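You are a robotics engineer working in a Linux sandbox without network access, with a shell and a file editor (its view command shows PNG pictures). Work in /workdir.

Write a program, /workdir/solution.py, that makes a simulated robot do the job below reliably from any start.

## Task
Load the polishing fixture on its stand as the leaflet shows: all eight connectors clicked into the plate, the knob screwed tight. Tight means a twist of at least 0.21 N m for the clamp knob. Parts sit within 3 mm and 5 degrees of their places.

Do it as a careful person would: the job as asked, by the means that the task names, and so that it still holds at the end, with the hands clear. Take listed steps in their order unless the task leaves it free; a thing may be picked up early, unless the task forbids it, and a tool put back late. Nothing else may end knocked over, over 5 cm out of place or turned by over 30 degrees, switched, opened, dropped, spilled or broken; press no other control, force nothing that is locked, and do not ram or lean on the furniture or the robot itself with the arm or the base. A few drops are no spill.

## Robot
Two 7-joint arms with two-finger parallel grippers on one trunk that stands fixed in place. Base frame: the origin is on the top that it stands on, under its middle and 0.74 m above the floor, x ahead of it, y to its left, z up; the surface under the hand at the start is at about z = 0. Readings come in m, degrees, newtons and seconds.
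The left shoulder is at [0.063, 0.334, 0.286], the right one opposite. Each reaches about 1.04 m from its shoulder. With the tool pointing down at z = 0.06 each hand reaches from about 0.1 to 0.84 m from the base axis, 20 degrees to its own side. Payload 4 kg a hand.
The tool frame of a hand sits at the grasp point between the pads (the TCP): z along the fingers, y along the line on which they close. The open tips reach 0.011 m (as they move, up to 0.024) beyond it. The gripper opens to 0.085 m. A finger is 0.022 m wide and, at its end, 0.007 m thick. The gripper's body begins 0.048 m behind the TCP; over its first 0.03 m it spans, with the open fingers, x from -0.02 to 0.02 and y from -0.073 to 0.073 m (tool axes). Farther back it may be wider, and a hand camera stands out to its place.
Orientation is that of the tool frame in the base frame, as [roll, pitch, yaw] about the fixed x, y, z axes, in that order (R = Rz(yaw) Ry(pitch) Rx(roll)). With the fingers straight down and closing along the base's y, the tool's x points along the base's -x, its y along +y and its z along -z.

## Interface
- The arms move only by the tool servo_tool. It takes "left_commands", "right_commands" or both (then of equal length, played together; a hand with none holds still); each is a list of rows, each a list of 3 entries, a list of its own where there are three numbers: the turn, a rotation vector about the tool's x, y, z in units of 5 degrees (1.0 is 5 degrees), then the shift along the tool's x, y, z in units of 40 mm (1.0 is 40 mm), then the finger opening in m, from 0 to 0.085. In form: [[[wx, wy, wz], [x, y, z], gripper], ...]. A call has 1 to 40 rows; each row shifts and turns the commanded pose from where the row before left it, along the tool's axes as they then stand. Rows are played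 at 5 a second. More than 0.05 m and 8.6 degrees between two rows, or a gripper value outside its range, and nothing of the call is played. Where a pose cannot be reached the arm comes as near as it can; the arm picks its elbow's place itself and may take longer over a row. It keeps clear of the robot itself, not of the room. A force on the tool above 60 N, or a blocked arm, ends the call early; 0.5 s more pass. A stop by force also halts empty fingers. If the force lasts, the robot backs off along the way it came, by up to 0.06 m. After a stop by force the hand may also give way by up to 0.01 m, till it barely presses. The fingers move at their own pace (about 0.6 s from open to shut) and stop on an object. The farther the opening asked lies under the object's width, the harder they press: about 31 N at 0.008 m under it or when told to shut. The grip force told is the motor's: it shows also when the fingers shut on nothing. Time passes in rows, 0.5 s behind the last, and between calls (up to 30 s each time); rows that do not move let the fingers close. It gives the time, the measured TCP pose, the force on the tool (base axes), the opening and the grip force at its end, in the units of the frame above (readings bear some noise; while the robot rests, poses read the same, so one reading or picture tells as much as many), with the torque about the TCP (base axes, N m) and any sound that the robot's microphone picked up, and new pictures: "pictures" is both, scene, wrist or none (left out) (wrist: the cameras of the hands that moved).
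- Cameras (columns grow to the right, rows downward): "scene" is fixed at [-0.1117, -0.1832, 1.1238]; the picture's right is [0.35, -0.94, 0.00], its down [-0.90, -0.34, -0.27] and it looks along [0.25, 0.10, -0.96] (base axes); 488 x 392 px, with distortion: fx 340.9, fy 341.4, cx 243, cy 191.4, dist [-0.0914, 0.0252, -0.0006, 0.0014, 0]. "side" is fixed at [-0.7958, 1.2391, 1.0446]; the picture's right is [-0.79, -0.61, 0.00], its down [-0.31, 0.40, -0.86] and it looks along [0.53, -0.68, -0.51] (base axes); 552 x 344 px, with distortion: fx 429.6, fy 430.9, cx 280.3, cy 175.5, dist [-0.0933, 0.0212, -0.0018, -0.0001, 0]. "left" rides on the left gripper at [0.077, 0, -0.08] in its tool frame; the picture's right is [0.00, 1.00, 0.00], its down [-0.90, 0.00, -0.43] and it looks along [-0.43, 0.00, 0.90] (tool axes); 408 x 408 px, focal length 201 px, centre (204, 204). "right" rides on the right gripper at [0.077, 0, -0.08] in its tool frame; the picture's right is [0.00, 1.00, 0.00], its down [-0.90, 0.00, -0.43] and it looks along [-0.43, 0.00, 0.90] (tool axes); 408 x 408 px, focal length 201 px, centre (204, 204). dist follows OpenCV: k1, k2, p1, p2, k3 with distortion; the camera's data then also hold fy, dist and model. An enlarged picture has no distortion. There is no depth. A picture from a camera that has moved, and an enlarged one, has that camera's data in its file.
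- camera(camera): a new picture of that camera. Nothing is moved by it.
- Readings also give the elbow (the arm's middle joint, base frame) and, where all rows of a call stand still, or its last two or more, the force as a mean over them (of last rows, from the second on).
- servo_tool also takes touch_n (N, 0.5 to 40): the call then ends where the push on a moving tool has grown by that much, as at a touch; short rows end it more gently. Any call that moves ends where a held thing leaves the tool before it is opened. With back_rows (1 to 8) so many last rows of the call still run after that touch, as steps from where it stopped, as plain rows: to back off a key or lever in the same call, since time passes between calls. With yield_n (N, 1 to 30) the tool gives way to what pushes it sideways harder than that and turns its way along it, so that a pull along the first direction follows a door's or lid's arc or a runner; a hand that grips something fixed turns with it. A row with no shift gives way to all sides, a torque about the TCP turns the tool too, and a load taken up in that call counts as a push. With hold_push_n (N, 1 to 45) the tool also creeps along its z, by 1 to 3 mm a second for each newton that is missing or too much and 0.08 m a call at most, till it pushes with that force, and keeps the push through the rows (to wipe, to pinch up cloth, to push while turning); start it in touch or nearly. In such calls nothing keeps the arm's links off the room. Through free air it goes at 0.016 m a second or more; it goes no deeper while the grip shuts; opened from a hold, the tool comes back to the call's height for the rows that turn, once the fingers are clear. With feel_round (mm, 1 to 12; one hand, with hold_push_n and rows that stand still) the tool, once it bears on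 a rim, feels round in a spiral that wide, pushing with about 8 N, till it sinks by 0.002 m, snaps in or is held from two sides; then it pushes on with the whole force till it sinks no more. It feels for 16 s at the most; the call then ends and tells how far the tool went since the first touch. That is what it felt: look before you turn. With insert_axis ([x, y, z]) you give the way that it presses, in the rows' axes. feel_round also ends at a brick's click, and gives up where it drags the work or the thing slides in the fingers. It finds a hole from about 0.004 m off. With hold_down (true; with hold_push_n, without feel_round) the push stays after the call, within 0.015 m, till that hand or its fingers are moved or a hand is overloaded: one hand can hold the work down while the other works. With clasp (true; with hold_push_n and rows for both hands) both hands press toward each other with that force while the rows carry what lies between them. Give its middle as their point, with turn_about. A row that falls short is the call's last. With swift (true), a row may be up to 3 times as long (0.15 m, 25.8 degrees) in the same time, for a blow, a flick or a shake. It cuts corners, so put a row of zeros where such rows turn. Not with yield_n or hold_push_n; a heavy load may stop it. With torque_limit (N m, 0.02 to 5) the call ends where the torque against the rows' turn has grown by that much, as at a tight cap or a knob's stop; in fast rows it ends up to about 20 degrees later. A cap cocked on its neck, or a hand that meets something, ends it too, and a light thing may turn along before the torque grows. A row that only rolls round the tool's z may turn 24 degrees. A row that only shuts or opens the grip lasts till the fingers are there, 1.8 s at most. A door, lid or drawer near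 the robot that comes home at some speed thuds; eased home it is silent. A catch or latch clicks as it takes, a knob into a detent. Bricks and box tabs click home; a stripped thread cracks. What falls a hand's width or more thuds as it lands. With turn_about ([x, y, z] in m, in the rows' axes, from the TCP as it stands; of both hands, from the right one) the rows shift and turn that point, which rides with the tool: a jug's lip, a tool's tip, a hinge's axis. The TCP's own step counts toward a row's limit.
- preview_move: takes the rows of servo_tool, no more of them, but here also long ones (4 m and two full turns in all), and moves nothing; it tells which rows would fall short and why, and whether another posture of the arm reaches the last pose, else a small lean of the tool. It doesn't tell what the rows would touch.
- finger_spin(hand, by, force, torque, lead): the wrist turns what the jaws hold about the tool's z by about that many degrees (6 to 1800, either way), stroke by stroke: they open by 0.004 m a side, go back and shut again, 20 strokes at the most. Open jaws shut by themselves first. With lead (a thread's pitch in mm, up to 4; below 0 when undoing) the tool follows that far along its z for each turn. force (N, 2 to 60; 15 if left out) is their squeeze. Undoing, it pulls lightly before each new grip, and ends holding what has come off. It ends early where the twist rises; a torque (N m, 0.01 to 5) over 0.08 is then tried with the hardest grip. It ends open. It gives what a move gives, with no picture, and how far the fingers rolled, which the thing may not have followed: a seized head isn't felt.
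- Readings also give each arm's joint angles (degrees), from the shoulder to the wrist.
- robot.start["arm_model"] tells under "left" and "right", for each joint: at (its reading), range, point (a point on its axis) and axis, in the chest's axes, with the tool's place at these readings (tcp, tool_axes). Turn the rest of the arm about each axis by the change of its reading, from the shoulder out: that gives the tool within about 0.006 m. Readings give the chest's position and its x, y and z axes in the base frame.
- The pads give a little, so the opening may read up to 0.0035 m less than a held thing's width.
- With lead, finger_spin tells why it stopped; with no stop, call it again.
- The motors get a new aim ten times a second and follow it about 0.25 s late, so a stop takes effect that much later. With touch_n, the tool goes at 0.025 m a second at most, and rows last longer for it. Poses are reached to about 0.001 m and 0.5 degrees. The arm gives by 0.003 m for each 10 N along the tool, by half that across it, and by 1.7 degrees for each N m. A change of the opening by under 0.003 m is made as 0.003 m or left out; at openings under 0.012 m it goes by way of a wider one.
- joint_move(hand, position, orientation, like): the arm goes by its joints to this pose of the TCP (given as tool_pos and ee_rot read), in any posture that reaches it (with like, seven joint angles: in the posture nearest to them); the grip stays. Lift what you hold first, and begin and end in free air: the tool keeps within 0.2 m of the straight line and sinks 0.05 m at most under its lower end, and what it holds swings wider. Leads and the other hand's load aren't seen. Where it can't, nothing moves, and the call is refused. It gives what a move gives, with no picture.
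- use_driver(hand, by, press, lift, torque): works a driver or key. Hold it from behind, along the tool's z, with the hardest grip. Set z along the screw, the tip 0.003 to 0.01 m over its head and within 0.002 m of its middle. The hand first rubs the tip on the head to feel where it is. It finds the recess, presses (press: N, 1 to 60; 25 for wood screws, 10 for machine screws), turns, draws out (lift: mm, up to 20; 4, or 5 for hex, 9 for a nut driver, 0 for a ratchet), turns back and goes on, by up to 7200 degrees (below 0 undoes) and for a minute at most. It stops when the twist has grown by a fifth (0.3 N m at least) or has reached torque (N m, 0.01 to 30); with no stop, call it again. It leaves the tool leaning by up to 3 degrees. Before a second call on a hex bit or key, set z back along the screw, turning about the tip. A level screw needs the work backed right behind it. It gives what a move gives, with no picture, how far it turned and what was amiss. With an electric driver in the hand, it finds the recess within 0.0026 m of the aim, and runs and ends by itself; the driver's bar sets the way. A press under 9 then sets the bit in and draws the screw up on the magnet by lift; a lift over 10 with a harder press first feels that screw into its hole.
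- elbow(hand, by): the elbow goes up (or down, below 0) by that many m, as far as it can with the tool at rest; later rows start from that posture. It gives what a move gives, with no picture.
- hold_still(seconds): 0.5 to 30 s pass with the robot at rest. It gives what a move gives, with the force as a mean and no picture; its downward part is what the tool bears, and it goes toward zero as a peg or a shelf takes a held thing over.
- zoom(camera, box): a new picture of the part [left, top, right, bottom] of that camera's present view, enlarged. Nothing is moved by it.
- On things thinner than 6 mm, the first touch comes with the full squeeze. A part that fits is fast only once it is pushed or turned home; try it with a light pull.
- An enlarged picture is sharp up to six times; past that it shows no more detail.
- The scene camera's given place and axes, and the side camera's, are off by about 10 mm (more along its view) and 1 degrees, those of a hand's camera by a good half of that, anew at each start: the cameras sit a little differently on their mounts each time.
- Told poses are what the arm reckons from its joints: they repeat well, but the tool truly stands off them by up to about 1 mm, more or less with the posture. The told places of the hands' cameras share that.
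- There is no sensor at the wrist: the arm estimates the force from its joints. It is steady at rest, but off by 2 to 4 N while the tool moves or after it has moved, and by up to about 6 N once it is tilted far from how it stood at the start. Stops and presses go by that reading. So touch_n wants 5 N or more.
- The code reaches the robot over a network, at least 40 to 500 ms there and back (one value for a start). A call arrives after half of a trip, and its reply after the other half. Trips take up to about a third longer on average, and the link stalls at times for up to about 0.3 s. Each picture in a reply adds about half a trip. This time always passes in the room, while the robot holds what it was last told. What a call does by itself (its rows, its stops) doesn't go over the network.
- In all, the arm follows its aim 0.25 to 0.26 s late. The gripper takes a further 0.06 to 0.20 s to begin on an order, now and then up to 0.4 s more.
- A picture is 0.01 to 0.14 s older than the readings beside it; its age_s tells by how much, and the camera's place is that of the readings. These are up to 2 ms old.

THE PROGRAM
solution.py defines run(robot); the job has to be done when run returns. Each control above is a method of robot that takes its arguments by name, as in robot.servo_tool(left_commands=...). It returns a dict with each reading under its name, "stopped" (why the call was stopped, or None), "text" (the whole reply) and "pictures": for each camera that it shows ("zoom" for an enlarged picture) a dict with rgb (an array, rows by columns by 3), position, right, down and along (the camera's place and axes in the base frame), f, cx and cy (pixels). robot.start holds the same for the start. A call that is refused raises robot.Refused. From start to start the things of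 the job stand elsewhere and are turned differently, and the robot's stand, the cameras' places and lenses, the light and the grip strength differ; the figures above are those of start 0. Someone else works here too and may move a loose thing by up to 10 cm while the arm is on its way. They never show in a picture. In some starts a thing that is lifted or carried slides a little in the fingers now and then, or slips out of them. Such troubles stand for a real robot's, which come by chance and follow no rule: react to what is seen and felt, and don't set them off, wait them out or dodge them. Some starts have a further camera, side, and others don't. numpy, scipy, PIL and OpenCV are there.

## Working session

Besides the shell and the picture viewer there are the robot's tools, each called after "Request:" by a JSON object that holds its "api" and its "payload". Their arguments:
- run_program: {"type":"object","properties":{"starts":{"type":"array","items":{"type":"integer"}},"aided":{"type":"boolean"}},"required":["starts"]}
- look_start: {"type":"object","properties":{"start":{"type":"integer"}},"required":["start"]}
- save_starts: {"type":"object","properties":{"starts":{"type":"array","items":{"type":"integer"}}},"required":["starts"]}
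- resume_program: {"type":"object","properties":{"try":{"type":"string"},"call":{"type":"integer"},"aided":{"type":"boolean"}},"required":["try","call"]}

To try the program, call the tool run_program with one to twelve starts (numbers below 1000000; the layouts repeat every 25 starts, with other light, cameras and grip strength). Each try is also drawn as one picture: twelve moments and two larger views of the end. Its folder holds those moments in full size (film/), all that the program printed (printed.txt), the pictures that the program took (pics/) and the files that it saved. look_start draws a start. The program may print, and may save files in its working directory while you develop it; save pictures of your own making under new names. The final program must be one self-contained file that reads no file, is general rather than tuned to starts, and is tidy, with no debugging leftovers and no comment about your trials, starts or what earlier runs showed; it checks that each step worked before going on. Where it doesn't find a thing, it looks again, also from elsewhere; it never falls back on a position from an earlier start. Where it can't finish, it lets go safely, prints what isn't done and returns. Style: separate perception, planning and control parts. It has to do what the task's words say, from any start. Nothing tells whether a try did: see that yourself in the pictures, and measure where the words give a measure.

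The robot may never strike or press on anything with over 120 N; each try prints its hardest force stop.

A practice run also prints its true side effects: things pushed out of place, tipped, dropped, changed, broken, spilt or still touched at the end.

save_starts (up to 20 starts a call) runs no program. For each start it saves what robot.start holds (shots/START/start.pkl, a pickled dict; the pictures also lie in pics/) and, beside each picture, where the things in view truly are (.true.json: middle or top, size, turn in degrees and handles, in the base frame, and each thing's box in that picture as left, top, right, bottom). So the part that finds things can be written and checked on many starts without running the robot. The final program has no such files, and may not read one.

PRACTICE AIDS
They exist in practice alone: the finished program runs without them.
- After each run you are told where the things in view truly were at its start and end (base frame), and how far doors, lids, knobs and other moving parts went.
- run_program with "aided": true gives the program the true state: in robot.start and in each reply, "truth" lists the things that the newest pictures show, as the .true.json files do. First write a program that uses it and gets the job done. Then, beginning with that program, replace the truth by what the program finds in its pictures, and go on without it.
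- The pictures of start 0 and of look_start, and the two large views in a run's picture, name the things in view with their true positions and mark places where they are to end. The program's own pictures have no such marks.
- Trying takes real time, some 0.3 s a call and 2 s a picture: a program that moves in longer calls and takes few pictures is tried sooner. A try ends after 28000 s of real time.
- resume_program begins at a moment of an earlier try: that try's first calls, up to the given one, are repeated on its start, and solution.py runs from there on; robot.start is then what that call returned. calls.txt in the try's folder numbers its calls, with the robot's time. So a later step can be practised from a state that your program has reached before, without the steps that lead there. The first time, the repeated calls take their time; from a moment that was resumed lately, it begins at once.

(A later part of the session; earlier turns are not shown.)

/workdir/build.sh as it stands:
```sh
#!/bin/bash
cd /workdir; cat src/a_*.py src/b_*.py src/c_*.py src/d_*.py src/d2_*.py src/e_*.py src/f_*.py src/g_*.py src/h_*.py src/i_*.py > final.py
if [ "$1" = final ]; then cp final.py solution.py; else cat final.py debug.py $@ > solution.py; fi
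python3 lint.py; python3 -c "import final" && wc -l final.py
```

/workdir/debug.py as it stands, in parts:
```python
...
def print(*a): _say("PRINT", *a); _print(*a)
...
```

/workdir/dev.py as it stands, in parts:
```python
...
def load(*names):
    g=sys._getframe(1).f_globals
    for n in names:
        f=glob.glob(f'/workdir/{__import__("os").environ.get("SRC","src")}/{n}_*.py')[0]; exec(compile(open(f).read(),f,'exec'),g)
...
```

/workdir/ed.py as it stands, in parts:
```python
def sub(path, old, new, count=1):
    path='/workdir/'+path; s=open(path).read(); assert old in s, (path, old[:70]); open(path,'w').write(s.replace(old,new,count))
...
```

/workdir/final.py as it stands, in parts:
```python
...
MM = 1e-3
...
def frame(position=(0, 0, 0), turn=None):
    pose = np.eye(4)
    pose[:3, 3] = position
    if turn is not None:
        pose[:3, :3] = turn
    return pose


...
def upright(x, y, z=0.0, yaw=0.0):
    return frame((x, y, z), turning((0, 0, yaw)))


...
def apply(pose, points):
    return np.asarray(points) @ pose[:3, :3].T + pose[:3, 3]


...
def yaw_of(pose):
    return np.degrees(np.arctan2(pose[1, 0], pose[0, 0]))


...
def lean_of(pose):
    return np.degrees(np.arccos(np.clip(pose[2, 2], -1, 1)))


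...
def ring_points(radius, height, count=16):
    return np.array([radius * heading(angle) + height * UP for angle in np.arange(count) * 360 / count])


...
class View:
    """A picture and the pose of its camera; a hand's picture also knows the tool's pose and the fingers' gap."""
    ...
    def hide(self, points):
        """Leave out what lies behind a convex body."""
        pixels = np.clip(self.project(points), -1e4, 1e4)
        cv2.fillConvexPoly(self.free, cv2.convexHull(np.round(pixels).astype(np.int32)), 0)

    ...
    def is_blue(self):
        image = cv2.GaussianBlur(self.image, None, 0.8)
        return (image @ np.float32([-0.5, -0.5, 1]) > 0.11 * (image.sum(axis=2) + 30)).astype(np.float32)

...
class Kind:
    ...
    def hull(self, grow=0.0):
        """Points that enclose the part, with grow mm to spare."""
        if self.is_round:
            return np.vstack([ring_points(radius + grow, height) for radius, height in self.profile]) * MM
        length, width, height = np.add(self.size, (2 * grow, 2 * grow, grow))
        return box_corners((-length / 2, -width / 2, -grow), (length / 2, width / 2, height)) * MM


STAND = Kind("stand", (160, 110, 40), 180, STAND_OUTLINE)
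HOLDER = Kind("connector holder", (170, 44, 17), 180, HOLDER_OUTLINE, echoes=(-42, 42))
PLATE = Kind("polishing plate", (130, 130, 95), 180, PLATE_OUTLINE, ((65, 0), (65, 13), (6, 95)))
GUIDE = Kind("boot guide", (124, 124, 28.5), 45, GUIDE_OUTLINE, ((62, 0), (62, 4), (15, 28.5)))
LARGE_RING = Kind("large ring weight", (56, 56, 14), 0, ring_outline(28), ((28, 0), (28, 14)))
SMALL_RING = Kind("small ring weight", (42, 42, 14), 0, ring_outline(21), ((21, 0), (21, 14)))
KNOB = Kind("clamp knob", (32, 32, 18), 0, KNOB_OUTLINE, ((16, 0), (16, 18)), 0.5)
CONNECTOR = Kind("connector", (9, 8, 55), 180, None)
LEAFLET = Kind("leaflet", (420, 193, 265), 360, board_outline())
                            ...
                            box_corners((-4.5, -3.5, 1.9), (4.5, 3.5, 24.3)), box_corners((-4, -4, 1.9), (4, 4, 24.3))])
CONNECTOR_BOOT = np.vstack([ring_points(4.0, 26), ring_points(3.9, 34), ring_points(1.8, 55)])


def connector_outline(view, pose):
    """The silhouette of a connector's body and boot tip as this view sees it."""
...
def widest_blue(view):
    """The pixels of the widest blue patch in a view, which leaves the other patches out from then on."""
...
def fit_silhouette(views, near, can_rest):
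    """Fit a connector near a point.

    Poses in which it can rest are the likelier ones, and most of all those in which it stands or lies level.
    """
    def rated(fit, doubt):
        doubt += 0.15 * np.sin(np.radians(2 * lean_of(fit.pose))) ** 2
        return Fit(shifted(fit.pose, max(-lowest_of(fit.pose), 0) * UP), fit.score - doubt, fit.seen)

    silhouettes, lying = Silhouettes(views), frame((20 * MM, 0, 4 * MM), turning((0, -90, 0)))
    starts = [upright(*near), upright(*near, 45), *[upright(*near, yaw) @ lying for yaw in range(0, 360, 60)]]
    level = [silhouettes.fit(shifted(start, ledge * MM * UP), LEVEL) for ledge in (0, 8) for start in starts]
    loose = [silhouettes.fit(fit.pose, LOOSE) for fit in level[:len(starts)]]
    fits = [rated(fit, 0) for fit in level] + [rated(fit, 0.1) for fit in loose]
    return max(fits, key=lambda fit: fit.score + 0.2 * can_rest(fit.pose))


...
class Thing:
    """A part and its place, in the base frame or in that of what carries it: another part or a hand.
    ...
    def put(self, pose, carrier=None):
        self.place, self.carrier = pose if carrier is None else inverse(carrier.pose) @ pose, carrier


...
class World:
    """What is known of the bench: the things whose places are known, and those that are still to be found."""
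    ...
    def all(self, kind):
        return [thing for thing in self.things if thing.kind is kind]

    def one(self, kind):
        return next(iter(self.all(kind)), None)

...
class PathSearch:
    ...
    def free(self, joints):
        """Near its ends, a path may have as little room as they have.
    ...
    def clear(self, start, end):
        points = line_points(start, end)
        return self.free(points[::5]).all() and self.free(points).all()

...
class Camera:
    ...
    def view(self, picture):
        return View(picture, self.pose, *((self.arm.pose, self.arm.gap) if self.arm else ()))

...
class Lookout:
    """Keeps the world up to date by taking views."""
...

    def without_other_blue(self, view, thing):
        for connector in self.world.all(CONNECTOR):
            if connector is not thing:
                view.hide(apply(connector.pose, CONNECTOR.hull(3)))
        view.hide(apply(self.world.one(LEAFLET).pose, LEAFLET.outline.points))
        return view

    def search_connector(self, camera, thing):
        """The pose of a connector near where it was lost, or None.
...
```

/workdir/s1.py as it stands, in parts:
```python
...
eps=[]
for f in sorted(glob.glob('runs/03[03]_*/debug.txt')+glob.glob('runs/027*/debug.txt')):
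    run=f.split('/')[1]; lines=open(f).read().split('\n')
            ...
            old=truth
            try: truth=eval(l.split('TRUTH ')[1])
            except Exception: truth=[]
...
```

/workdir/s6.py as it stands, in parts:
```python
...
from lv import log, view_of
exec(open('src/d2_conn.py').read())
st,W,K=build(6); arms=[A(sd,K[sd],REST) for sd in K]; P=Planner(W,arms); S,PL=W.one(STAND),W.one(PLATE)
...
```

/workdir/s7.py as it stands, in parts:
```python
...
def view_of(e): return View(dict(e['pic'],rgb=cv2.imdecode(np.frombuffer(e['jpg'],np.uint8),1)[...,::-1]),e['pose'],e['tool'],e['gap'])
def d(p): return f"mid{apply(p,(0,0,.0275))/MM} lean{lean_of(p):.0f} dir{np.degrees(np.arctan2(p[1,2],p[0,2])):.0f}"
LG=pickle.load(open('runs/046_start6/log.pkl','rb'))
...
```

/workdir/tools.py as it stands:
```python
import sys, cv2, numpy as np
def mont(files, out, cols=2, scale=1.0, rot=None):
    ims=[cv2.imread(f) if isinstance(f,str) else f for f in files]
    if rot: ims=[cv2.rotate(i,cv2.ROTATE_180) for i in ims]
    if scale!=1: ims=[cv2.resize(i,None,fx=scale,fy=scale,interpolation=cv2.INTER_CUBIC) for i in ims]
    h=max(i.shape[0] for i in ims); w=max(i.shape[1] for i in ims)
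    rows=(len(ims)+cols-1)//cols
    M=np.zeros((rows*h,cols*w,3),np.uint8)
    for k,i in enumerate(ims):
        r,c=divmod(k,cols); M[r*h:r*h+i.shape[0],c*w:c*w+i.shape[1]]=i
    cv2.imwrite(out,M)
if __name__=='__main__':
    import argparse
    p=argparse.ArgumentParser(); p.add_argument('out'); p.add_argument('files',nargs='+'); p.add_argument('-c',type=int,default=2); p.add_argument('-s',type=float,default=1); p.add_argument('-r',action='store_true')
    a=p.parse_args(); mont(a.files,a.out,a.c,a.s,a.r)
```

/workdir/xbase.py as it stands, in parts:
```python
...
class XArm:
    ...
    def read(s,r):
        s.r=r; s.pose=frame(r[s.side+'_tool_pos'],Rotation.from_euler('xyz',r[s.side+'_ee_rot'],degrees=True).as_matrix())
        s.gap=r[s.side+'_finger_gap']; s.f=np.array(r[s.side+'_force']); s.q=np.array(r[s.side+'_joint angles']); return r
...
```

View /workdir/v/a.png

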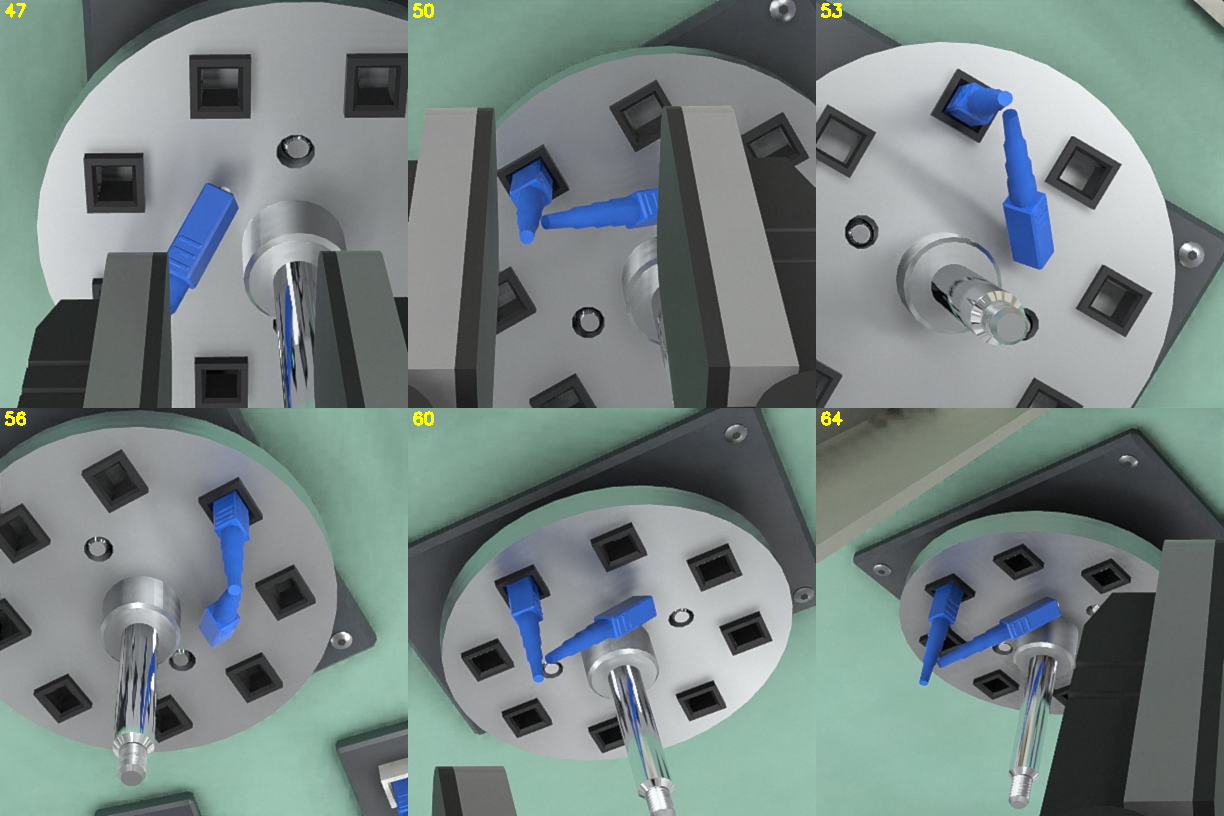

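```bash
cd /workdir && nproc && sed -e "s#glob.glob('runs/03\[03\]_\*/debug.txt')+glob.glob('runs/027\*/debug.txt')#glob.glob('runs/04[56]_*/debug.txt')#" -e "s#try: truth=eval(l.split('TRUTH ')\[1\])#try: truth=eval(l.split('TRUTH ')[1].split('] [')[0]+']')#" s1.py > s8.py && python3 s8.py | cut -c1-170 | awk '{print NR-1, $0}' | tail -130; ls -la eps.pkl
```

```text
2
19 045_start13 2 [([0.209, -0.019, 0.005], 22.0, 90)] (array([ 327.38, -315.6 ,   27.5 ]), 0.0, 0.0, 0.84, 1.0)
20 045_start13 3 [([0.209, -0.019, 0.005], 22.0, 90)] (array([ 327.5 , -316.85,   27.5 ]), 0.0, 0.0, 0.94, 1.0)
21 045_start13 2 [([0.209, -0.019, 0.005], 22.0, 90)] (array([ 327.9 , -316.91,   27.5 ]), 0.0, 0.0, 0.81, 1.0)
22 045_start13 2 [([0.209, -0.019, 0.005], 22.0, 90)] (array([ 327.29, -316.13,   27.5 ]), 0.0, 0.0, 0.92, 1.0)
23 045_start13 2 [([0.209, -0.019, 0.005], 22.0, 90)] (array([ 327.23, -316.86,   27.5 ]), 0.0, 0.0, 0.99, 1.0)
24 045_start13 3 [([0.209, -0.019, 0.005], 22.0, 90)] (array([ 327.5 , -316.44,   27.5 ]), 0.0, 0.0, 1.0, 1.0)
25 045_start13 2 [([0.209, -0.019, 0.005], 22.0, 90)] (array([ 327.62, -315.73,   27.5 ]), 0.0, 0.0, 0.99, 1.0)
26 045_start15 2 [([0.299, 0.049, 0.045], -38.0, 90)] (array([299.24,  49.18,  44.79]), 90.0, 51.0, 0.72, 0.88)
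27 045_start15 2 [([0.299, 0.049, 0.045], -38.0, 90)] (array([256.01, 167.91,  27.5 ]), 0.0, 0.0, 1.0, 1.0)
28 045_start15 2 [] (array([ 305.47, -154.52,   35.5 ]), 0.0, 0.0, 0.7, 0.77)
29 045_start15 2 [] (array([375.94, -94.85,   5.26]), 90.0, 13.0, 0.88, 1.0)
30 045_start15 4 [] (array([ 190.45, -163.41,   37.61]), 27.0, 83.0, 0.76, 1.0)
31 045_start15 2 [] (array([ 141.19, -171.77,    4.5 ]), 90.0, -103.0, 0.97, 1.0)
32 045_start15 3 [([0.047, -0.205, 0.028], 0.0, 0), ([0.188, -0.089, 0.005], -45.0, 90)] (array([189.42, -89.19,   5.52]), 90.0, 135.0, 0.71, 0.85)
33 045_start17 2 [([0.283, -0.005, 0.005], -97.0, 90)] (array([283.36,  -6.09,   4.5 ]), 90.0, 84.0, 0.6, 0.77)
34 045_start17 2 [([0.18, 0.261, 0.028], 136.0, 0), ([0.226, -0.062, 0.004], -86.0, 90)] (array([226.14, -62.54,   4.5 ]), 90.0, -176.0, 0.94, 1.0)
35 045_start17 2 [([0.18, 0.261, 0.028], 136.0, 0), ([0.226, -0.062, 0.004], -86.0, 90)] (array([ 533.33, -279.17,   27.5 ]), 0.0, 0.0, 0.79, 1.0)
36 045_start17 2 [([0.18, 0.261, 0.028], 136.0, 0), ([0.226, -0.062, 0.004], -86.0, 90)] (array([ 533.18, -279.3 ,   27.5 ]), 0.0, 0.0, 0.77, 1.0)
37 045_start17 2 [([0.18, 0.261, 0.028], 136.0, 0), ([0.226, -0.062, 0.004], -86.0, 90)] (array([ 532.49, -278.22,   29.55]), 1.0, 88.0, 0.89, 1.0)
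38 045_start17 3 [([0.18, 0.261, 0.028], 136.0, 0), ([0.226, -0.062, 0.004], -86.0, 90)] (array([ 534.09, -278.49,   27.5 ]), 0.0, 0.0, 0.79, 0.88)
39 045_start17 2 [([0.18, 0.261, 0.028], 136.0, 0), ([0.226, -0.062, 0.004], -86.0, 90)] (array([ 532.41, -278.59,   27.5 ]), 0.0, 0.0, 0.91, 1.0)
40 045_start17 2 [([0.18, 0.261, 0.028], 136.0, 0), ([0.226, -0.062, 0.004], -86.0, 90)] (array([179.69, 260.48,  27.5 ]), 0.0, 0.0, 0.98, 1.0)
41 045_start17 2 [([0.18, 0.261, 0.028], 136.0, 0), ([0.226, -0.062, 0.004], -86.0, 90)] (array([179.61, 260.61,  27.5 ]), 0.0, 0.0, 0.92, 1.0)
42 045_start17 4 [([0.18, 0.261, 0.028], 136.0, 0), ([0.226, -0.062, 0.004], -86.0, 90)] (array([180.38, 260.89,  28.94]), 0.0, -44.0, 0.9, 1.0)
43 045_start17 2 [([0.18, 0.261, 0.028], 136.0, 0), ([0.226, -0.062, 0.004], -86.0, 90)] (array([ 533.81, -277.99,   27.5 ]), 0.0, 0.0, 0.82, 1.0)
44 045_start17 2 [([0.18, 0.261, 0.028], 136.0, 0), ([0.226, -0.062, 0.004], -86.0, 90)] (array([ 533.04, -277.9 ,   27.5 ]), 0.0, 0.0, 0.99, 1.0)
45 045_start17 2 [([0.18, 0.261, 0.028], 136.0, 0), ([0.226, -0.062, 0.004], -86.0, 90)] (array([ 532.11, -278.83,   28.33]), 2.0, 1.0, 0.73, 1.0)
46 045_start17 2 [([0.18, 0.261, 0.028], 136.0, 0), ([0.226, -0.062, 0.004], -86.0, 90)] (array([179.47, 260.68,  27.5 ]), 0.0, 0.0, 0.96, 1.0)
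47 045_start17 2 [([0.18, 0.261, 0.028], 136.0, 0), ([0.226, -0.062, 0.004], -86.0, 90)] (array([179.26, 260.62,  27.5 ]), 0.0, 0.0, 0.99, 1.0)
48 045_start17 2 [([0.18, 0.261, 0.028], 136.0, 0), ([0.226, -0.062, 0.004], -86.0, 90)] (array([179.07, 260.88,  27.5 ]), 0.0, 0.0, 0.87, 1.0)
49 045_start17 2 [([0.18, 0.261, 0.028], 136.0, 0), ([0.226, -0.062, 0.004], -86.0, 90)] (array([179.47, 260.67,  27.5 ]), 0.0, 0.0, 0.99, 1.0)
50 045_start17 3 [([0.18, 0.261, 0.028], 136.0, 0), ([0.226, -0.062, 0.004], -86.0, 90)] (array([179.21, 261.5 ,  27.5 ]), 0.0, 0.0, 0.94, 1.0)
51 045_start17 4 [([0.18, 0.261, 0.028], 136.0, 0), ([0.226, -0.062, 0.004], -86.0, 90)] (array([179.52, 262.09,  27.5 ]), 0.0, 0.0, 0.79, 1.0)
52 045_start17 4 [([0.165, -0.016, 0.013], 175.0, 90)] (array([163.67, -15.53,  13.  ]), 91.0, -11.0, 0.7, 1.0)
53 045_start17 2 [([0.165, -0.016, 0.013], 175.0, 90)] (array([ 38.34, 209.9 ,  27.5 ]), 0.0, 0.0, 0.9, 0.98)
54 045_start19 3 [([0.241, -0.025, 0.046], 63.0, 88)] (array([240.94, -24.91,  46.53]), 89.0, 153.0, 0.69, 0.85)
55 045_start19 4 [([-0.444, -0.132, 0.266], -166.0, 62)] (array([-652.35, -305.58,   27.5 ]), 0.0, 0.0, 0.0, 0.0)
56 045_start19 3 [([0.242, -0.029, 0.045], -81.0, 90)] (array([241.94, -28.81,  45.74]), 92.0, 8.0, 0.66, 0.79)
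57 045_start19 4 [([0.177, -0.096, 0.005], 7.0, 90)] (array([139.36, -72.41,   5.58]), 89.0, -173.0, 0.88, 1.0)
58 045_start28 3 [] (array([305.69, -76.55,  37.34]), 0.0, -172.0, 0.85, 1.0)
59 045_start28 2 [] (array([ 320.77, -150.06,   35.5 ]), 0.0, 0.0, 0.85, 0.9)
60 045_start28 2 [([0.206, -0.073, 0.013], 163.0, 90)] (array([205.21, -72.8 ,  12.  ]), 90.0, -40.0, 0.94, 1.0)
61 045_start28 2 [([0.206, -0.073, 0.013], 163.0, 90)] (array([296.9 , 311.95,  28.95]), 1.0, -41.0, 0.89, 1.0)
62 045_start28 2 [([0.206, -0.073, 0.013], 163.0, 90)] (array([296.57, 312.75,  27.5 ]), 0.0, 0.0, 0.94, 1.0)
63 045_start28 3 [([0.206, -0.073, 0.013], 163.0, 90)] (array([296.11, 311.99,  27.5 ]), 0.0, 0.0, 0.92, 1.0)
64 045_start28 2 [([0.206, -0.073, 0.013], 163.0, 90)] (array([296.52, 311.72,  29.46]), 1.0, 46.0, 0.77, 1.0)
65 045_start5 3 [([0.296, -0.232, 0.069], -99.0, 0)] (array([ 295.96, -230.92,   67.32]), 0.0, -101.0, 0.65, 0.77)
66 045_start5 2 [([0.24, -0.347, 0.004], 20.0, 90)] (array([ 239.7 , -347.15,    4.5 ]), 90.0, 110.0, 0.96, 1.0)
67 045_start5 4 [([0.286, -0.19, 0.045], 176.0, 90)] (array([ 284.7 , -190.14,   45.31]), 90.0, 85.0, 0.74, 0.85)
68 045_start5 15 [([0.286, -0.19, 0.045], 176.0, 90)] (array([  88.08, -411.77,   27.5 ]), 0.0, 0.0, 0.0, 0.0)
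69 045_start6 5 [([0.255, -0.1, 0.011], 164.0, 92)] (array([ 255.13, -100.06,   14.48]), 93.0, -108.0, 0.61, 1.0)
70 045_start6 3 [([0.255, -0.1, 0.011], 164.0, 92)] (array([ 362.95, -246.65,   27.5 ]), 0.0, 0.0, 0.93, 1.0)
71 045_start6 3 [([0.255, -0.1, 0.011], 164.0, 92)] (array([ 363.  , -246.68,   27.5 ]), 0.0, 0.0, 0.79, 1.0)
72 045_start6 2 [([0.255, -0.1, 0.011], 164.0, 92)] (array([ 362.86, -245.97,   27.5 ]), 0.0, 0.0, 0.89, 1.0)
73 045_start6 3 [([0.255, -0.1, 0.011], 164.0, 92)] (array([ 364.12, -245.26,   27.5 ]), 0.0, 0.0, 0.9, 1.0)
74 045_start6 2 [([0.255, -0.1, 0.011], 164.0, 92)] (array([ 363.05, -246.58,   27.5 ]), 0.0, 0.0, 0.97, 1.0)
75 045_start6 2 [([0.255, -0.1, 0.011], 164.0, 92)] (array([ 363.42, -246.21,   27.5 ]), 0.0, 0.0, 0.83, 1.0)
76 045_start6 43 [([0.421, -0.14, 0.004], -165.0, 90)] (array([ 422.13, -138.44,    4.5 ]), 90.0, -76.0, 0.9, 1.0)
77 045_start6 2 [([0.116, 0.017, 0.005], 134.0, 90)] (array([115.37,  17.82,   4.5 ]), 90.0, -46.0, 0.97, 1.0)
78 045_start6 2 [([0.116, 0.017, 0.005], 134.0, 90)] (array([236.35, 159.53,  27.5 ]), 0.0, 0.0, 0.98, 1.0)
79 045_start6 2 [([0.116, 0.017, 0.005], 134.0, 90)] (array([236.72, 158.32,  27.5 ]), 0.0, 0.0, 0.79, 1.0)
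80 045_start6 2 [([0.116, 0.017, 0.005], 134.0, 90)] (array([236.89, 158.27,  27.5 ]), 0.0, 0.0, 0.99, 1.0)
81 045_start6 3 [([0.116, 0.017, 0.005], 134.0, 90)] (array([236.51, 158.19,  29.58]), 0.0, 0.0, 0.9, 1.0)
82 045_start6 3 [([0.116, 0.017, 0.005], 134.0, 90)] (array([236.62, 157.48,  27.5 ]), 0.0, 0.0, 0.95, 1.0)
83 045_start6 3 [([0.116, 0.017, 0.005], 134.0, 90)] (array([235.49, 157.98,  27.5 ]), 0.0, 0.0, 0.95, 1.0)
84 045_start6 2 [([0.116, 0.017, 0.005], 134.0, 90)] (array([236.42, 158.31,  27.5 ]), 0.0, 0.0, 0.86, 1.0)
85 045_start6 3 [([0.116, 0.017, 0.005], 134.0, 90)] (array([236.64, 157.86,  27.5 ]), 0.0, 0.0, 0.94, 1.0)
86 045_start6 3 [([0.116, 0.017, 0.005], 134.0, 90)] (array([236.12, 158.37,  29.57]), 0.0, 1.0, 0.89, 1.0)
87 045_start6 2 [([0.116, 0.017, 0.005], 134.0, 90)] (array([236.52, 156.62,  27.5 ]), 0.0, 0.0, 0.86, 1.0)
88 045_start6 2 [([0.116, 0.017, 0.005], 134.0, 90)] (array([235.79, 156.7 ,  27.5 ]), 0.0, 0.0, 0.82, 1.0)
89 045_start6 2 [([0.116, 0.017, 0.005], 134.0, 90)] (array([236.44, 158.27,  29.45]), 0.0, 3.0, 0.89, 1.0)
90 045_start6 3 [([0.116, 0.017, 0.005], 134.0, 90)] (array([236.91, 158.17,  29.37]), 0.0, 178.0, 0.85, 1.0)
91 045_start6 2 [([0.116, 0.017, 0.005], 134.0, 90)] (array([236.9 , 157.95,  27.5 ]), 0.0, 0.0, 0.96, 1.0)
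92 045_start6 2 [([0.116, 0.017, 0.005], 134.0, 90)] (array([237.05, 158.02,  27.5 ]), 0.0, 0.0, 0.94, 1.0)
93 045_start6 2 [([0.116, 0.017, 0.005], 134.0, 90)] (array([237.43, 158.34,  27.5 ]), 0.0, 0.0, 0.94, 1.0)
94 045_start6 2 [([0.116, 0.017, 0.005], 134.0, 90)] (array([237.4 , 159.17,  27.5 ]), 0.0, 0.0, 0.98, 1.0)
95 045_start6 2 [([0.116, 0.017, 0.005], 134.0, 90)] (array([237.55, 159.45,  27.5 ]), 0.0, 0.0, 0.9, 1.0)
96 045_start6 2 [([0.116, 0.017, 0.005], 134.0, 90)] (array([237.21, 160.43,  27.5 ]), 0.0, 0.0, 0.7, 0.77)
97 045_start8 2 [([0.233, -0.074, 0.004], 176.0, 90)] (array([232.65, -73.93,   4.5 ]), 90.0, -93.0, 0.5, 0.52)
98 045_start8 2 [([0.235, 0.213, 0.028], 135.0, 0), ([0.202, -0.1, 0.005], 39.0, 90)] (array([203.91, -99.43,   7.78]), 90.0, -140.0, 0.71, 0.83)
99 045_start8 2 [([0.235, 0.213, 0.028], 135.0, 0), ([0.202, -0.1, 0.005], 39.0, 90)] (array([ 224.82, -172.61,   29.38]), 0.0, -136.0, 0.88, 1.0)
100 045_start8 2 [([0.123, -0.083, 0.004], 122.0, 90)] (array([123.83, -82.76,   7.45]), 90.0, 32.0, 0.84, 1.0)
101 045_start9 4 [([0.258, -0.14, 0.005], 110.0, 90)] (array([ 259.4 , -139.01,    6.43]), 91.0, -70.0, 0.88, 1.0)
102 045_start9 2 [([0.034, -0.117, 0.028], 0.0, 0), ([0.227, -0.105, 0.005], -166.0, 90)] (array([ 229.14, -106.91,    7.34]), 94.0, -171.0, 0.53, 0.65)
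103 045_start9 2 [([0.246, -0.18, 0.004], 141.0, 90)] (array([ 246.5 , -178.79,    6.8 ]), 89.0, 52.0, 0.81, 1.0)
104 045_start9 2 [([0.246, -0.18, 0.004], 141.0, 90)] (array([  29.31, -142.37,   27.5 ]), 0.0, 0.0, 0.63, 0.79)
105 045_start9 2 [([0.246, -0.18, 0.004], 141.0, 90)] (array([  28.43, -142.79,   27.5 ]), 0.0, 0.0, 0.62, 0.79)
106 046_start0 2 [([0.375, -0.004, 0.005], -8.0, 90)] (array([374.43,  -4.03,   4.5 ]), 90.0, 172.0, 0.95, 1.0)
107 046_start0 2 [([0.259, -0.2, 0.008], 107.0, 82)] (array([ 260.41, -200.24,    9.66]), 81.0, -163.0, 0.63, 0.77)
108 046_start0 2 [([0.178, -0.179, 0.004], 11.0, 90)] (array([ 178.24, -177.92,    4.5 ]), 90.0, -79.0, 0.98, 1.0)
109 046_start1 2 [([0.295, 0.012, 0.047], -22.0, 89)] (array([294.59,  11.67,  48.31]), 90.0, 70.0, 0.61, 0.75)
110 046_start1 2 [([0.27, -0.098, 0.028], -115.0, 0)] (array([269.33, -96.82,  25.6 ]), 0.0, 67.0, 0.84, 1.0)
111 046_start1 2 [([0.138, -0.118, 0.004], 33.0, 90)] (array([ 137.62, -118.88,    4.5 ]), 90.0, -57.0, 0.92, 1.0)
112 046_start10 3 [([0.333, -0.214, 0.028], -95.0, 0)] (array([ 332.55, -213.94,   28.73]), 0.0, -97.0, 0.88, 1.0)
113 046_start10 2 [([0.257, -0.194, 0.005], 158.0, 90)] (array([ 256.39, -192.91,    4.5 ]), 90.0, 158.0, 0.9, 1.0)
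114 046_start10 2 [([0.257, -0.194, 0.005], 158.0, 90)] (array([190.48, 199.4 ,  27.5 ]), 0.0, 0.0, 0.68, 0.75)
115 046_start10 4 [([0.257, -0.194, 0.005], 158.0, 90)] (array([ 144.04, -137.19,    4.5 ]), 90.0, 112.0, 1.0, 1.0)
116 046_start10 5 [([0.13, -0.21, 0.004], -89.0, 90)] (array([ 114.83, -185.08,    4.5 ]), 90.0, -179.0, 0.62, 0.77)
117 046_start10 2 [([0.115, -0.185, 0.004], -89.0, 90)] (array([ 227.4 , -314.88,    4.5 ]), 90.0, 137.0, 0.64, 0.75)
118 046_start12 9 [([0.319, 0.049, 0.009], 110.0, 79)] (array([318.01,  53.01,   4.5 ]), 90.0, -168.0, 0.55, 1.0)
119 046_start12 2 [([0.316, -0.107, 0.004], 59.0, 90)] (array([ 316.27, -106.23,    4.5 ]), 90.0, -31.0, 0.94, 1.0)
120 046_start12 2 [([0.238, -0.096, 0.005], 26.0, 90)] (array([237.86, -96.92,   4.5 ]), 90.0, 26.0, 0.72, 0.77)
121 046_start14 3 [([0.374, -0.305, 0.004], 25.0, 90)] (array([ 374.25, -305.5 ,    6.14]), 90.0, 115.0, 0.89, 1.0)
122 046_start14 3 [] (array([ 319.73, -268.  ,   35.5 ]), 0.0, 0.0, 0.84, 1.0)
123 046_start14 3 [] (array([ 319.54, -269.6 ,   35.5 ]), 0.0, 0.0, 0.9, 1.0)
124 046_start14 4 [([0.195, -0.228, 0.046], 12.0, 93)] (array([ 194.36, -228.33,   44.77]), 92.0, 99.0, 0.58, 0.71)
125 046_start14 2 [([0.195, -0.228, 0.046], 12.0, 93)] (array([ 132.05, -155.16,   27.5 ]), 0.0, 0.0, 0.58, 0.62)
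126 046_start16 3 [([0.356, -0.203, 0.004], -177.0, 90)] (array([ 355.61, -203.24,    5.39]), 91.0, 93.0, 0.87, 1.0)
127 046_start16 2 [([0.315, -0.358, 0.013], 55.0, 90)] (array([ 315.11, -357.71,   12.  ]), 90.0, -97.0, 0.81, 1.0)
128 046_start16 2 [([0.232, -0.018, 0.005], 75.0, 90)] (array([232.32, -18.92,   5.77]), 90.0, 75.0, 0.89, 1.0)
129 046_start18 4 [([0.265, -0.187, 0.004], 88.0, 90)] (array([ 307.59, -197.59,    4.5 ]), 90.0, 178.0, 0.95, 1.0)
130 046_start18 4 [([0.242, -0.216, 0.005], 94.0, 90)] (array([ 221.4, -227. ,    4.5]), 90.0, -86.0, 0.95, 1.0)
131 046_start18 2 [([0.144, -0.285, 0.009], -88.0, 104)] (array([ 144.68, -285.56,    9.34]), 103.0, -177.0, 0.83, 1.0)
132 046_start19 3 [([0.255, -0.049, 0.046], 162.0, 90)] (array([254.84, -48.79,  45.92]), 91.0, -114.0, 0.67, 0.83)
133 046_start19 2 [([0.289, 0.275, 0.028], 45.0, 0), ([0.256, -0.116, 0.005], 3.0, 90)] (array([ 255.83, -115.18,    4.5 ]), 90.0, -177.0, 0.87, 0.98)
134 046_start19 2 [([0.136, -0.062, 0.005], -6.0, 90)] (array([137.4 , -61.04,   4.5 ]), 90.0, 174.0, 0.86, 1.0)
135 046_start2 2 [([0.476, -0.293, 0.004], -28.0, 90)] (array([ 476.21, -294.3 ,    5.99]), 91.0, 62.0, 0.65, 0.77)
136 046_start2 7 [([0.322, -0.301, 0.005], 43.0, 90)] (array([ 359.74, -289.67,    4.5 ]), 90.0, -137.0, 0.91, 1.0)
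137 046_start2 6 [([0.204, -0.339, 0.004], 70.0, 90)] (array([ 190.11, -318.93,    4.5 ]), 90.0, 160.0, 0.94, 1.0)
138 046_start2 2 [([0.19, -0.319, 0.004], 70.0, 90)] (array([ 154.45, -113.99,    4.5 ]), 90.0, 108.0, 0.96, 1.0)
139 046_start3 3 [] (array([ 303.83, -116.29,   35.5 ]), 0.0, 0.0, 0.75, 0.77)
140 046_start3 4 [([0.329, -0.048, 0.005], 82.0, 90)] (array([357.31, -48.9 ,   8.38]), 91.0, 82.0, 0.9, 1.0)
141 046_start3 4 [([0.209, -0.042, 0.069], -88.0, 0)] (array([269.12, -30.07,  12.  ]), 90.0, 14.0, 0.32, 0.67)
142 046_start5 10 [([0.286, -0.202, 0.063], -78.0, 50)] (array([ 272.12, -143.82,   12.  ]), 90.0, 75.0, 0.23, 0.81)
143 046_start5 4 [([0.239, -0.287, 0.005], 177.0, 90), ([0.301, -0.199, 0.046], -5.0, 90)] (array([ 242.48, -298.3 ,    5.34]), 91.0, 178.0, 0.65, 0.77)
144 046_start5 2 [([0.205, -0.1, 0.004], 65.0, 90)] (array([ 203.64, -100.52,    4.5 ]), 90.0, 154.0, 0.84, 0.92)
145 046_start6 2 [([0.193, -0.087, 0.004], -180.0, 90)] (array([192.79, -86.89,   6.87]), 88.0, 90.0, 0.53, 0.73)
146 046_start6 10 [([0.193, -0.087, 0.004], -180.0, 90)] (array([ 196.04, -114.04,    6.78]), 91.0, 92.0, 0.83, 1.0)
147 046_start6 9 [([0.258, -0.022, 0.069], -84.0, 0)] (array([  63.42, -216.27,   27.5 ]), 0.0, 0.0, 0.0, 0.0)
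148 046_start6 4 [([0.188, -0.034, 0.028], -98.0, 0)] (array([348.39,  36.83,   4.5 ]), 90.0, 33.0, 0.23, 0.23)
-rw-r--r-- 1 agent agent 206809188 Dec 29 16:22 eps.pkl
```

```bash
cd /workdir && cp final.py final_old.py && cat > t.py <<'E'
from ed import *
sub('src/d2_conn.py','''CONNECTOR_BOOT = np.vstack([ring_points(4.0, 26), ring_points(3.9, 34), ring_points(1.8, 55)])
''','''CONNECTOR_BOOT = np.vstack([ring_points(4.0, 26), ring_points(3.9, 34), ring_points(1.8, 55)])
PLATE_CHROME = [np.vstack([ring_points(7, 28), ring_points(7, 95)]) * MM,
                *[(ring_points(5, 10) + (side * 26, 0, 0)) * MM for side in (-1, 1)]]
''')
sub('src/d2_conn.py','for ledge in (0, 8) for start in starts]','for ledge in (0, 8, 41) for start in starts]')
sub('src/i_job.py','''    def without_other_blue(self, view, thing):
        for connector in self.world.all(CONNECTOR):
            if connector is not thing:
                view.hide(apply(connector.pose, CONNECTOR.hull(3)))
''','''    def without_other_blue(self, view, thing):
        """Leave out the other connectors, the leaflet, and the plate's post and pins, which mirror the blue."""
        for connector in self.world.all(CONNECTOR):
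            if connector is not thing:
                view.hide(apply(connector.pose, CONNECTOR.hull(3)))
        for plate, chrome in itertools.product(self.world.all(PLATE), PLATE_CHROME):
            view.hide(apply(plate.pose, chrome))
''')
E
cat ed.py | head -20; python3 t.py && ./build.sh | tail -3
cat > s9.py <<'E'
import sys,pickle,numpy as np,cv2,time,importlib,re
F=importlib.import_module(sys.argv[1]); globals().update({k:v for k,v in vars(F).items() if not k.startswith('__')})
np.set_printoptions(precision=1,suppress=True,linewidth=170)
KINDS={k.name:k for k in (STAND,HOLDER,PLATE,GUIDE,LARGE_RING,SMALL_RING,KNOB,CONNECTOR,LEAFLET)}
def view_of(e): return View(dict(e['pic'],rgb=cv2.imdecode(np.frombuffer(e['jpg'],np.uint8),1)[...,::-1]),e['pose'],e['tool'],e['gap'])
class Cam:
    def __init__(s,vs): s.vs=list(vs)
    def look(s,points=None): return view_of(s.vs.pop(0))
log=[]; _f=F.fit_silhouette
def g(*a): f=_f(*a); log.append(f); return f
F.fit_silhouette=g
eps=pickle.load(open('eps.pkl','rb'))
for i in map(int,sys.argv[2:]):
    e=eps[i]
    lk=Lookout.__new__(Lookout); lk.world=World([Thing(KINDS[n],P) for n,P in e['things']]); lk.glimpses=[]; lk.sightings=[]
    pl=lk.world.one(PLATE); st=lk.world.one(STAND)
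    if pl.pose[2,3]>.02: pl.put(upright(*pl.pose[:3,3],yaw_of(st.pose)),st)
    for c in lk.world.all(CONNECTOR): c.put(c.pose,st)
    new=[t for t in e['truth'] if not any(np.linalg.norm(np.subtract(t[0],o[0]))<.004 for o in e['old'])]
    tr=new[-1]; ref=np.multiply(tr[0],1e3)
    thing=Thing(CONNECTOR,frame(e['drop'])); ns=sorted(n for n in e['views'] if n>0); t0=time.time(); log.clear()
    for k,n in enumerate(ns):
        pose=lk.search_connector(Cam([e['views'][-n],e['views'][n]]),thing)
        if pose is not None: break
    f=max(log,key=lambda f:f.score,default=None)
    if f is None: print(i,'none'); continue
    p=f.pose if pose is None else pose; mid=apply(p,(0,0,.0275))/MM
    print(i,e['run'],f"{k+1}/{len(ns)}",'OK' if pose is not None else 'NO',mid-ref,f"z{mid[2]:.0f} l{lean_of(p):.0f}/{tr[2]:.0f} s{f.score:.2f}/{f.seen:.2f}",f"{time.time()-t0:.0f}s",flush=True)
E
N="26 54 56 65 67 109 124 132 141 142 147 33 52 118 128 106 145 148 97 110 120 134 69"
(timeout 560 python3 s9.py final_old $N > s9a.txt 2>&1 &) ; timeout 560 python3 s9.py final $N > s9b.txt 2>&1; paste -d'\n' s9a.txt s9b.txt
```

```text
def sub(path, old, new, count=1):
    path='/workdir/'+path; s=open(path).read(); assert old in s, (path, old[:70]); open(path,'w').write(s.replace(old,new,count))
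def between(path, start, end, new):
    path='/workdir/'+path; s=open(path).read(); i=s.index(start); j=s.index(end,i) if end else len(s); open(path,'w').write(s[:i]+new+s[j:])
long lines []
DUPLICATES []
2440 final.py
26 045_start15 2/2 OK [ 0.2  0.2 -0.2] z45 l90/90 s0.72/0.88 1s
26 045_start15 2/2 OK [0.1 0.2 0. ] z45 l90/90 s0.82/0.88 2s
54 045_start19 3/3 OK [-0.1  0.1  0.5] z47 l89/88 s0.65/0.81 3s
54 045_start19 3/3 OK [-0.1  0.1  0.5] z46 l89/88 s0.67/0.81 7s
56 045_start19 3/3 NO [0.1 0.  2.1] z47 l88/90 s0.41/0.67 3s
56 045_start19 2/3 OK [-0.1 -0.   0. ] z45 l90/90 s0.68/0.75 2s
65 045_start5 3/3 OK [-0.   1.1 -1.7] z67 l0/0 s0.65/0.77 3s
65 045_start5 2/3 OK [-0.1 -0.5 -0.5] z68 l0/0 s0.58/0.77 2s
67 045_start5 3/4 OK [-1.1  0.2 -0.5] z45 l90/90 s0.64/0.75 3s
67 045_start5 2/4 OK [-1.1 -0.1  0. ] z45 l90/90 s0.51/0.52 1s
109 046_start1 2/2 OK [-0.4 -0.3  1.4] z48 l90/89 s0.63/0.77 1s
109 046_start1 2/2 OK [-0.4 -0.3  1.4] z48 l90/89 s0.63/0.77 1s
124 046_start14 4/4 NO [-0.1  0.6  0.8] z47 l92/93 s0.43/0.58 8s
124 046_start14 4/4 OK [-0.6 -0.1 -1. ] z45 l90/93 s0.64/1.00 9s
132 046_start19 3/3 NO [-1.2  0.9 -0.6] z45 l88/90 s0.32/0.77 2s
132 046_start19 3/3 OK [-0.2  0.3  0.6] z47 l92/90 s0.64/0.75 2s
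141 046_start3 4/4 OK [-1.   0.   0.3] z69 l2/0 s0.51/0.75 5s
141 046_start3 4/4 NO [ 60.3  11.3 -57. ] z12 l90/0 s0.30/0.33 6s
142 046_start5 10/10 NO [ -7.4   0.7 -21.3] z42 l13/50 s0.25/0.67 27s
142 046_start5 10/10 NO [-10.6 -11.3   5.5] z68 l0/50 s0.38/1.00 33s
147 046_start6 9/9 NO [-0.9 -0.1 -0. ] z69 l0/0 s0.39/0.79 10s
147 046_start6 9/9 NO [-1.2 -0.1 -0.5] z68 l0/0 s0.37/0.46 14s
33 045_start17 2/2 NO [ 0.4 -1.2 -0.5] z5 l90/90 s0.40/0.77 1s
33 045_start17 2/2 NO [ 0.4 -1.2 -0.5] z5 l90/90 s0.40/0.77 1s
52 045_start17 4/4 OK [-1.3  0.5  0. ] z13 l91/90 s0.70/1.00 6s
52 045_start17 4/4 OK [-1.3  0.5  0. ] z13 l91/90 s0.70/1.00 9s
118 046_start12 9/9 OK [-1.   4.  -4.5] z5 l90/79 s0.55/1.00 9s
118 046_start12 9/9 OK [-1.   4.  -4.5] z5 l90/79 s0.55/1.00 14s
128 046_start16 2/2 OK [-0.1 -1.7 -0.5] z4 l90/90 s0.89/1.00 1s
128 046_start16 2/2 OK [-0.1 -1.7 -0.5] z4 l90/90 s0.89/1.00 2s
106 046_start0 2/2 OK [-0.6 -0.  -0.5] z5 l90/90 s0.95/1.00 1s
106 046_start0 2/2 OK [-0.6 -0.  -0.5] z5 l90/90 s0.95/1.00 1s
145 046_start6 2/2 OK [-1.3 -0.3  1.4] z5 l88/90 s0.53/0.73 1s
145 046_start6 2/2 OK [-1.3 -0.3  1.4] z5 l88/90 s0.53/0.73 1s
148 046_start6 4/4 OK [ 0.6  1.5 -2.4] z26 l0/0 s0.69/1.00 7s
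148 046_start6 4/4 OK [ 0.6  1.5 -2.4] z26 l0/0 s0.69/1.00 9s
97 045_start8 2/2 OK [-0.4  0.1  0.5] z5 l90/90 s0.50/0.52 1s
97 045_start8 2/2 OK [-0.4  0.1  0.5] z5 l90/90 s0.50/0.52 1s
110 046_start1 2/2 OK [-1.3  1.3 -2.3] z26 l1/0 s0.83/1.00 1s
110 046_start1 2/2 OK [-1.3  1.3 -2.3] z26 l1/0 s0.83/1.00 1s
120 046_start12 2/2 OK [-0.1 -0.9 -0.5] z5 l90/90 s0.72/0.77 1s
120 046_start12 2/2 OK [-0.1 -0.9 -0.5] z5 l90/90 s0.72/0.77 1s
134 046_start19 2/2 OK [ 1.4  1.  -0.5] z5 l90/90 s0.86/1.00 1s
134 046_start19 2/2 OK [ 1.4  1.  -0.5] z5 l90/90 s0.86/1.00 1s
69 045_start6 5/5 OK [-0.  -0.9  1. ] z12 l90/92 s0.62/1.00 7s
69 045_start6 5/5 OK [-0.  -0.9  1. ] z12 l90/92 s0.62/1.00 7s
```

```bash
cd /workdir && cat > s10.py <<'E'
exec(open('s9.py').read().split("for i in map")[0])
from tools import mont
def d(p): return f"mid{apply(p,(0,0,.0275))/MM} lean{lean_of(p):.0f} dir{np.degrees(np.arctan2(p[1,2],p[0,2])):.0f}"
ims=[]
for i in map(int,sys.argv[2:]):
    e=eps[i]
    lk=Lookout.__new__(Lookout); lk.world=World([Thing(KINDS[n],P) for n,P in e['things']]); lk.glimpses=[]; lk.sightings=[]
    pl=lk.world.one(PLATE); st=lk.world.one(STAND)
    if pl.pose[2,3]>.02: pl.put(upright(*pl.pose[:3,3],yaw_of(st.pose)),st)
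    for c in lk.world.all(CONNECTOR): c.put(c.pose,st)
    thing=Thing(CONNECTOR,frame(e['drop'])); ns=sorted(n for n in e['views'] if n>0); print(i,e['truth'])
    for k,n in enumerate(ns):
        log.clear(); pose=lk.search_connector(Cam([e['views'][-n],e['views'][n]]),thing)
        for f in log:
            if f.score>.2: print('  ',n,d(f.pose),f"s{f.score:.2f}/{f.seen:.2f}")
        v=lk.without_other_blue(view_of(e['views'][n]),thing); free0=v.free.copy(); blue=v.is_blue(); px=widest_blue(v)
        im=v.image[...,::-1].astype(np.uint8).copy(); im[free0==0]//=3; im[(blue>0)&(free0>0)]=(255,128,0); im[px[:,1],px[:,0]]=(0,0,255); cv2.putText(im,str(n),(4,20),0,.7,(0,255,255),2); ims.append(cv2.resize(im,(270,270)))
        if pose is not None: print('  accepted'); break
mont(ims,'v/a.png',5,1)
E
python3 s10.py final 141 147 142
```

```text
141 [([0.209, -0.042, 0.069], -88.0, 0)]
   118 mid[180.4 -64.8  35.5] lean0 dir0 s0.25/0.50
   124 mid[233.6 -37.7  45. ] lean90 dir12 s0.24/0.27
   124 mid[269.3 -30.7  12. ] lean90 dir13 s0.30/0.33
147 [([0.258, -0.022, 0.069], -84.0, 0)]
   135 mid[256.5 -22.   68.5] lean0 dir0 s0.31/0.33
   141 mid[256.8 -22.1  68.5] lean0 dir0 s0.37/0.46
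   141 mid[258.8 -20.5  68.5] lean0 dir0 s0.31/0.42
   141 mid[258.3 -24.7  70.9] lean2 dir-2 s0.21/0.31
   144 mid[256.9 -21.7  69.5] lean0 dir135 s0.34/0.60
   144 mid[257.4 -21.6  68.6] lean1 dir-179 s0.33/0.44
   144 mid[272.7 -14.9  35.5] lean0 dir0 s0.31/0.60
142 [([0.286, -0.202, 0.063], -78.0, 50)]
   50 mid[ 284.2 -192.3   45. ] lean90 dir66 s0.26/0.27
   53 mid[ 275.4 -213.3   68.5] lean0 dir0 s0.38/1.00
   56 mid[ 275.7 -213.1   68.5] lean0 dir0 s0.26/0.77
   60 mid[ 284.7 -197.3   45. ] lean90 dir-122 s0.20/0.50
   60 mid[ 276.4 -211.    35.5] lean0 dir0 s0.22/0.73
   69 mid[ 291.7 -211.4   68.5] lean0 dir0 s0.21/0.73
   78 mid[ 275.9 -194.3   53.8] lean87 dir92 s0.21/0.48
   78 mid[ 245.4 -168.8   12. ] lean90 dir88 s0.23/0.27
   82 mid[ 279.8 -184.6   45. ] lean90 dir77 s0.27/0.52
```

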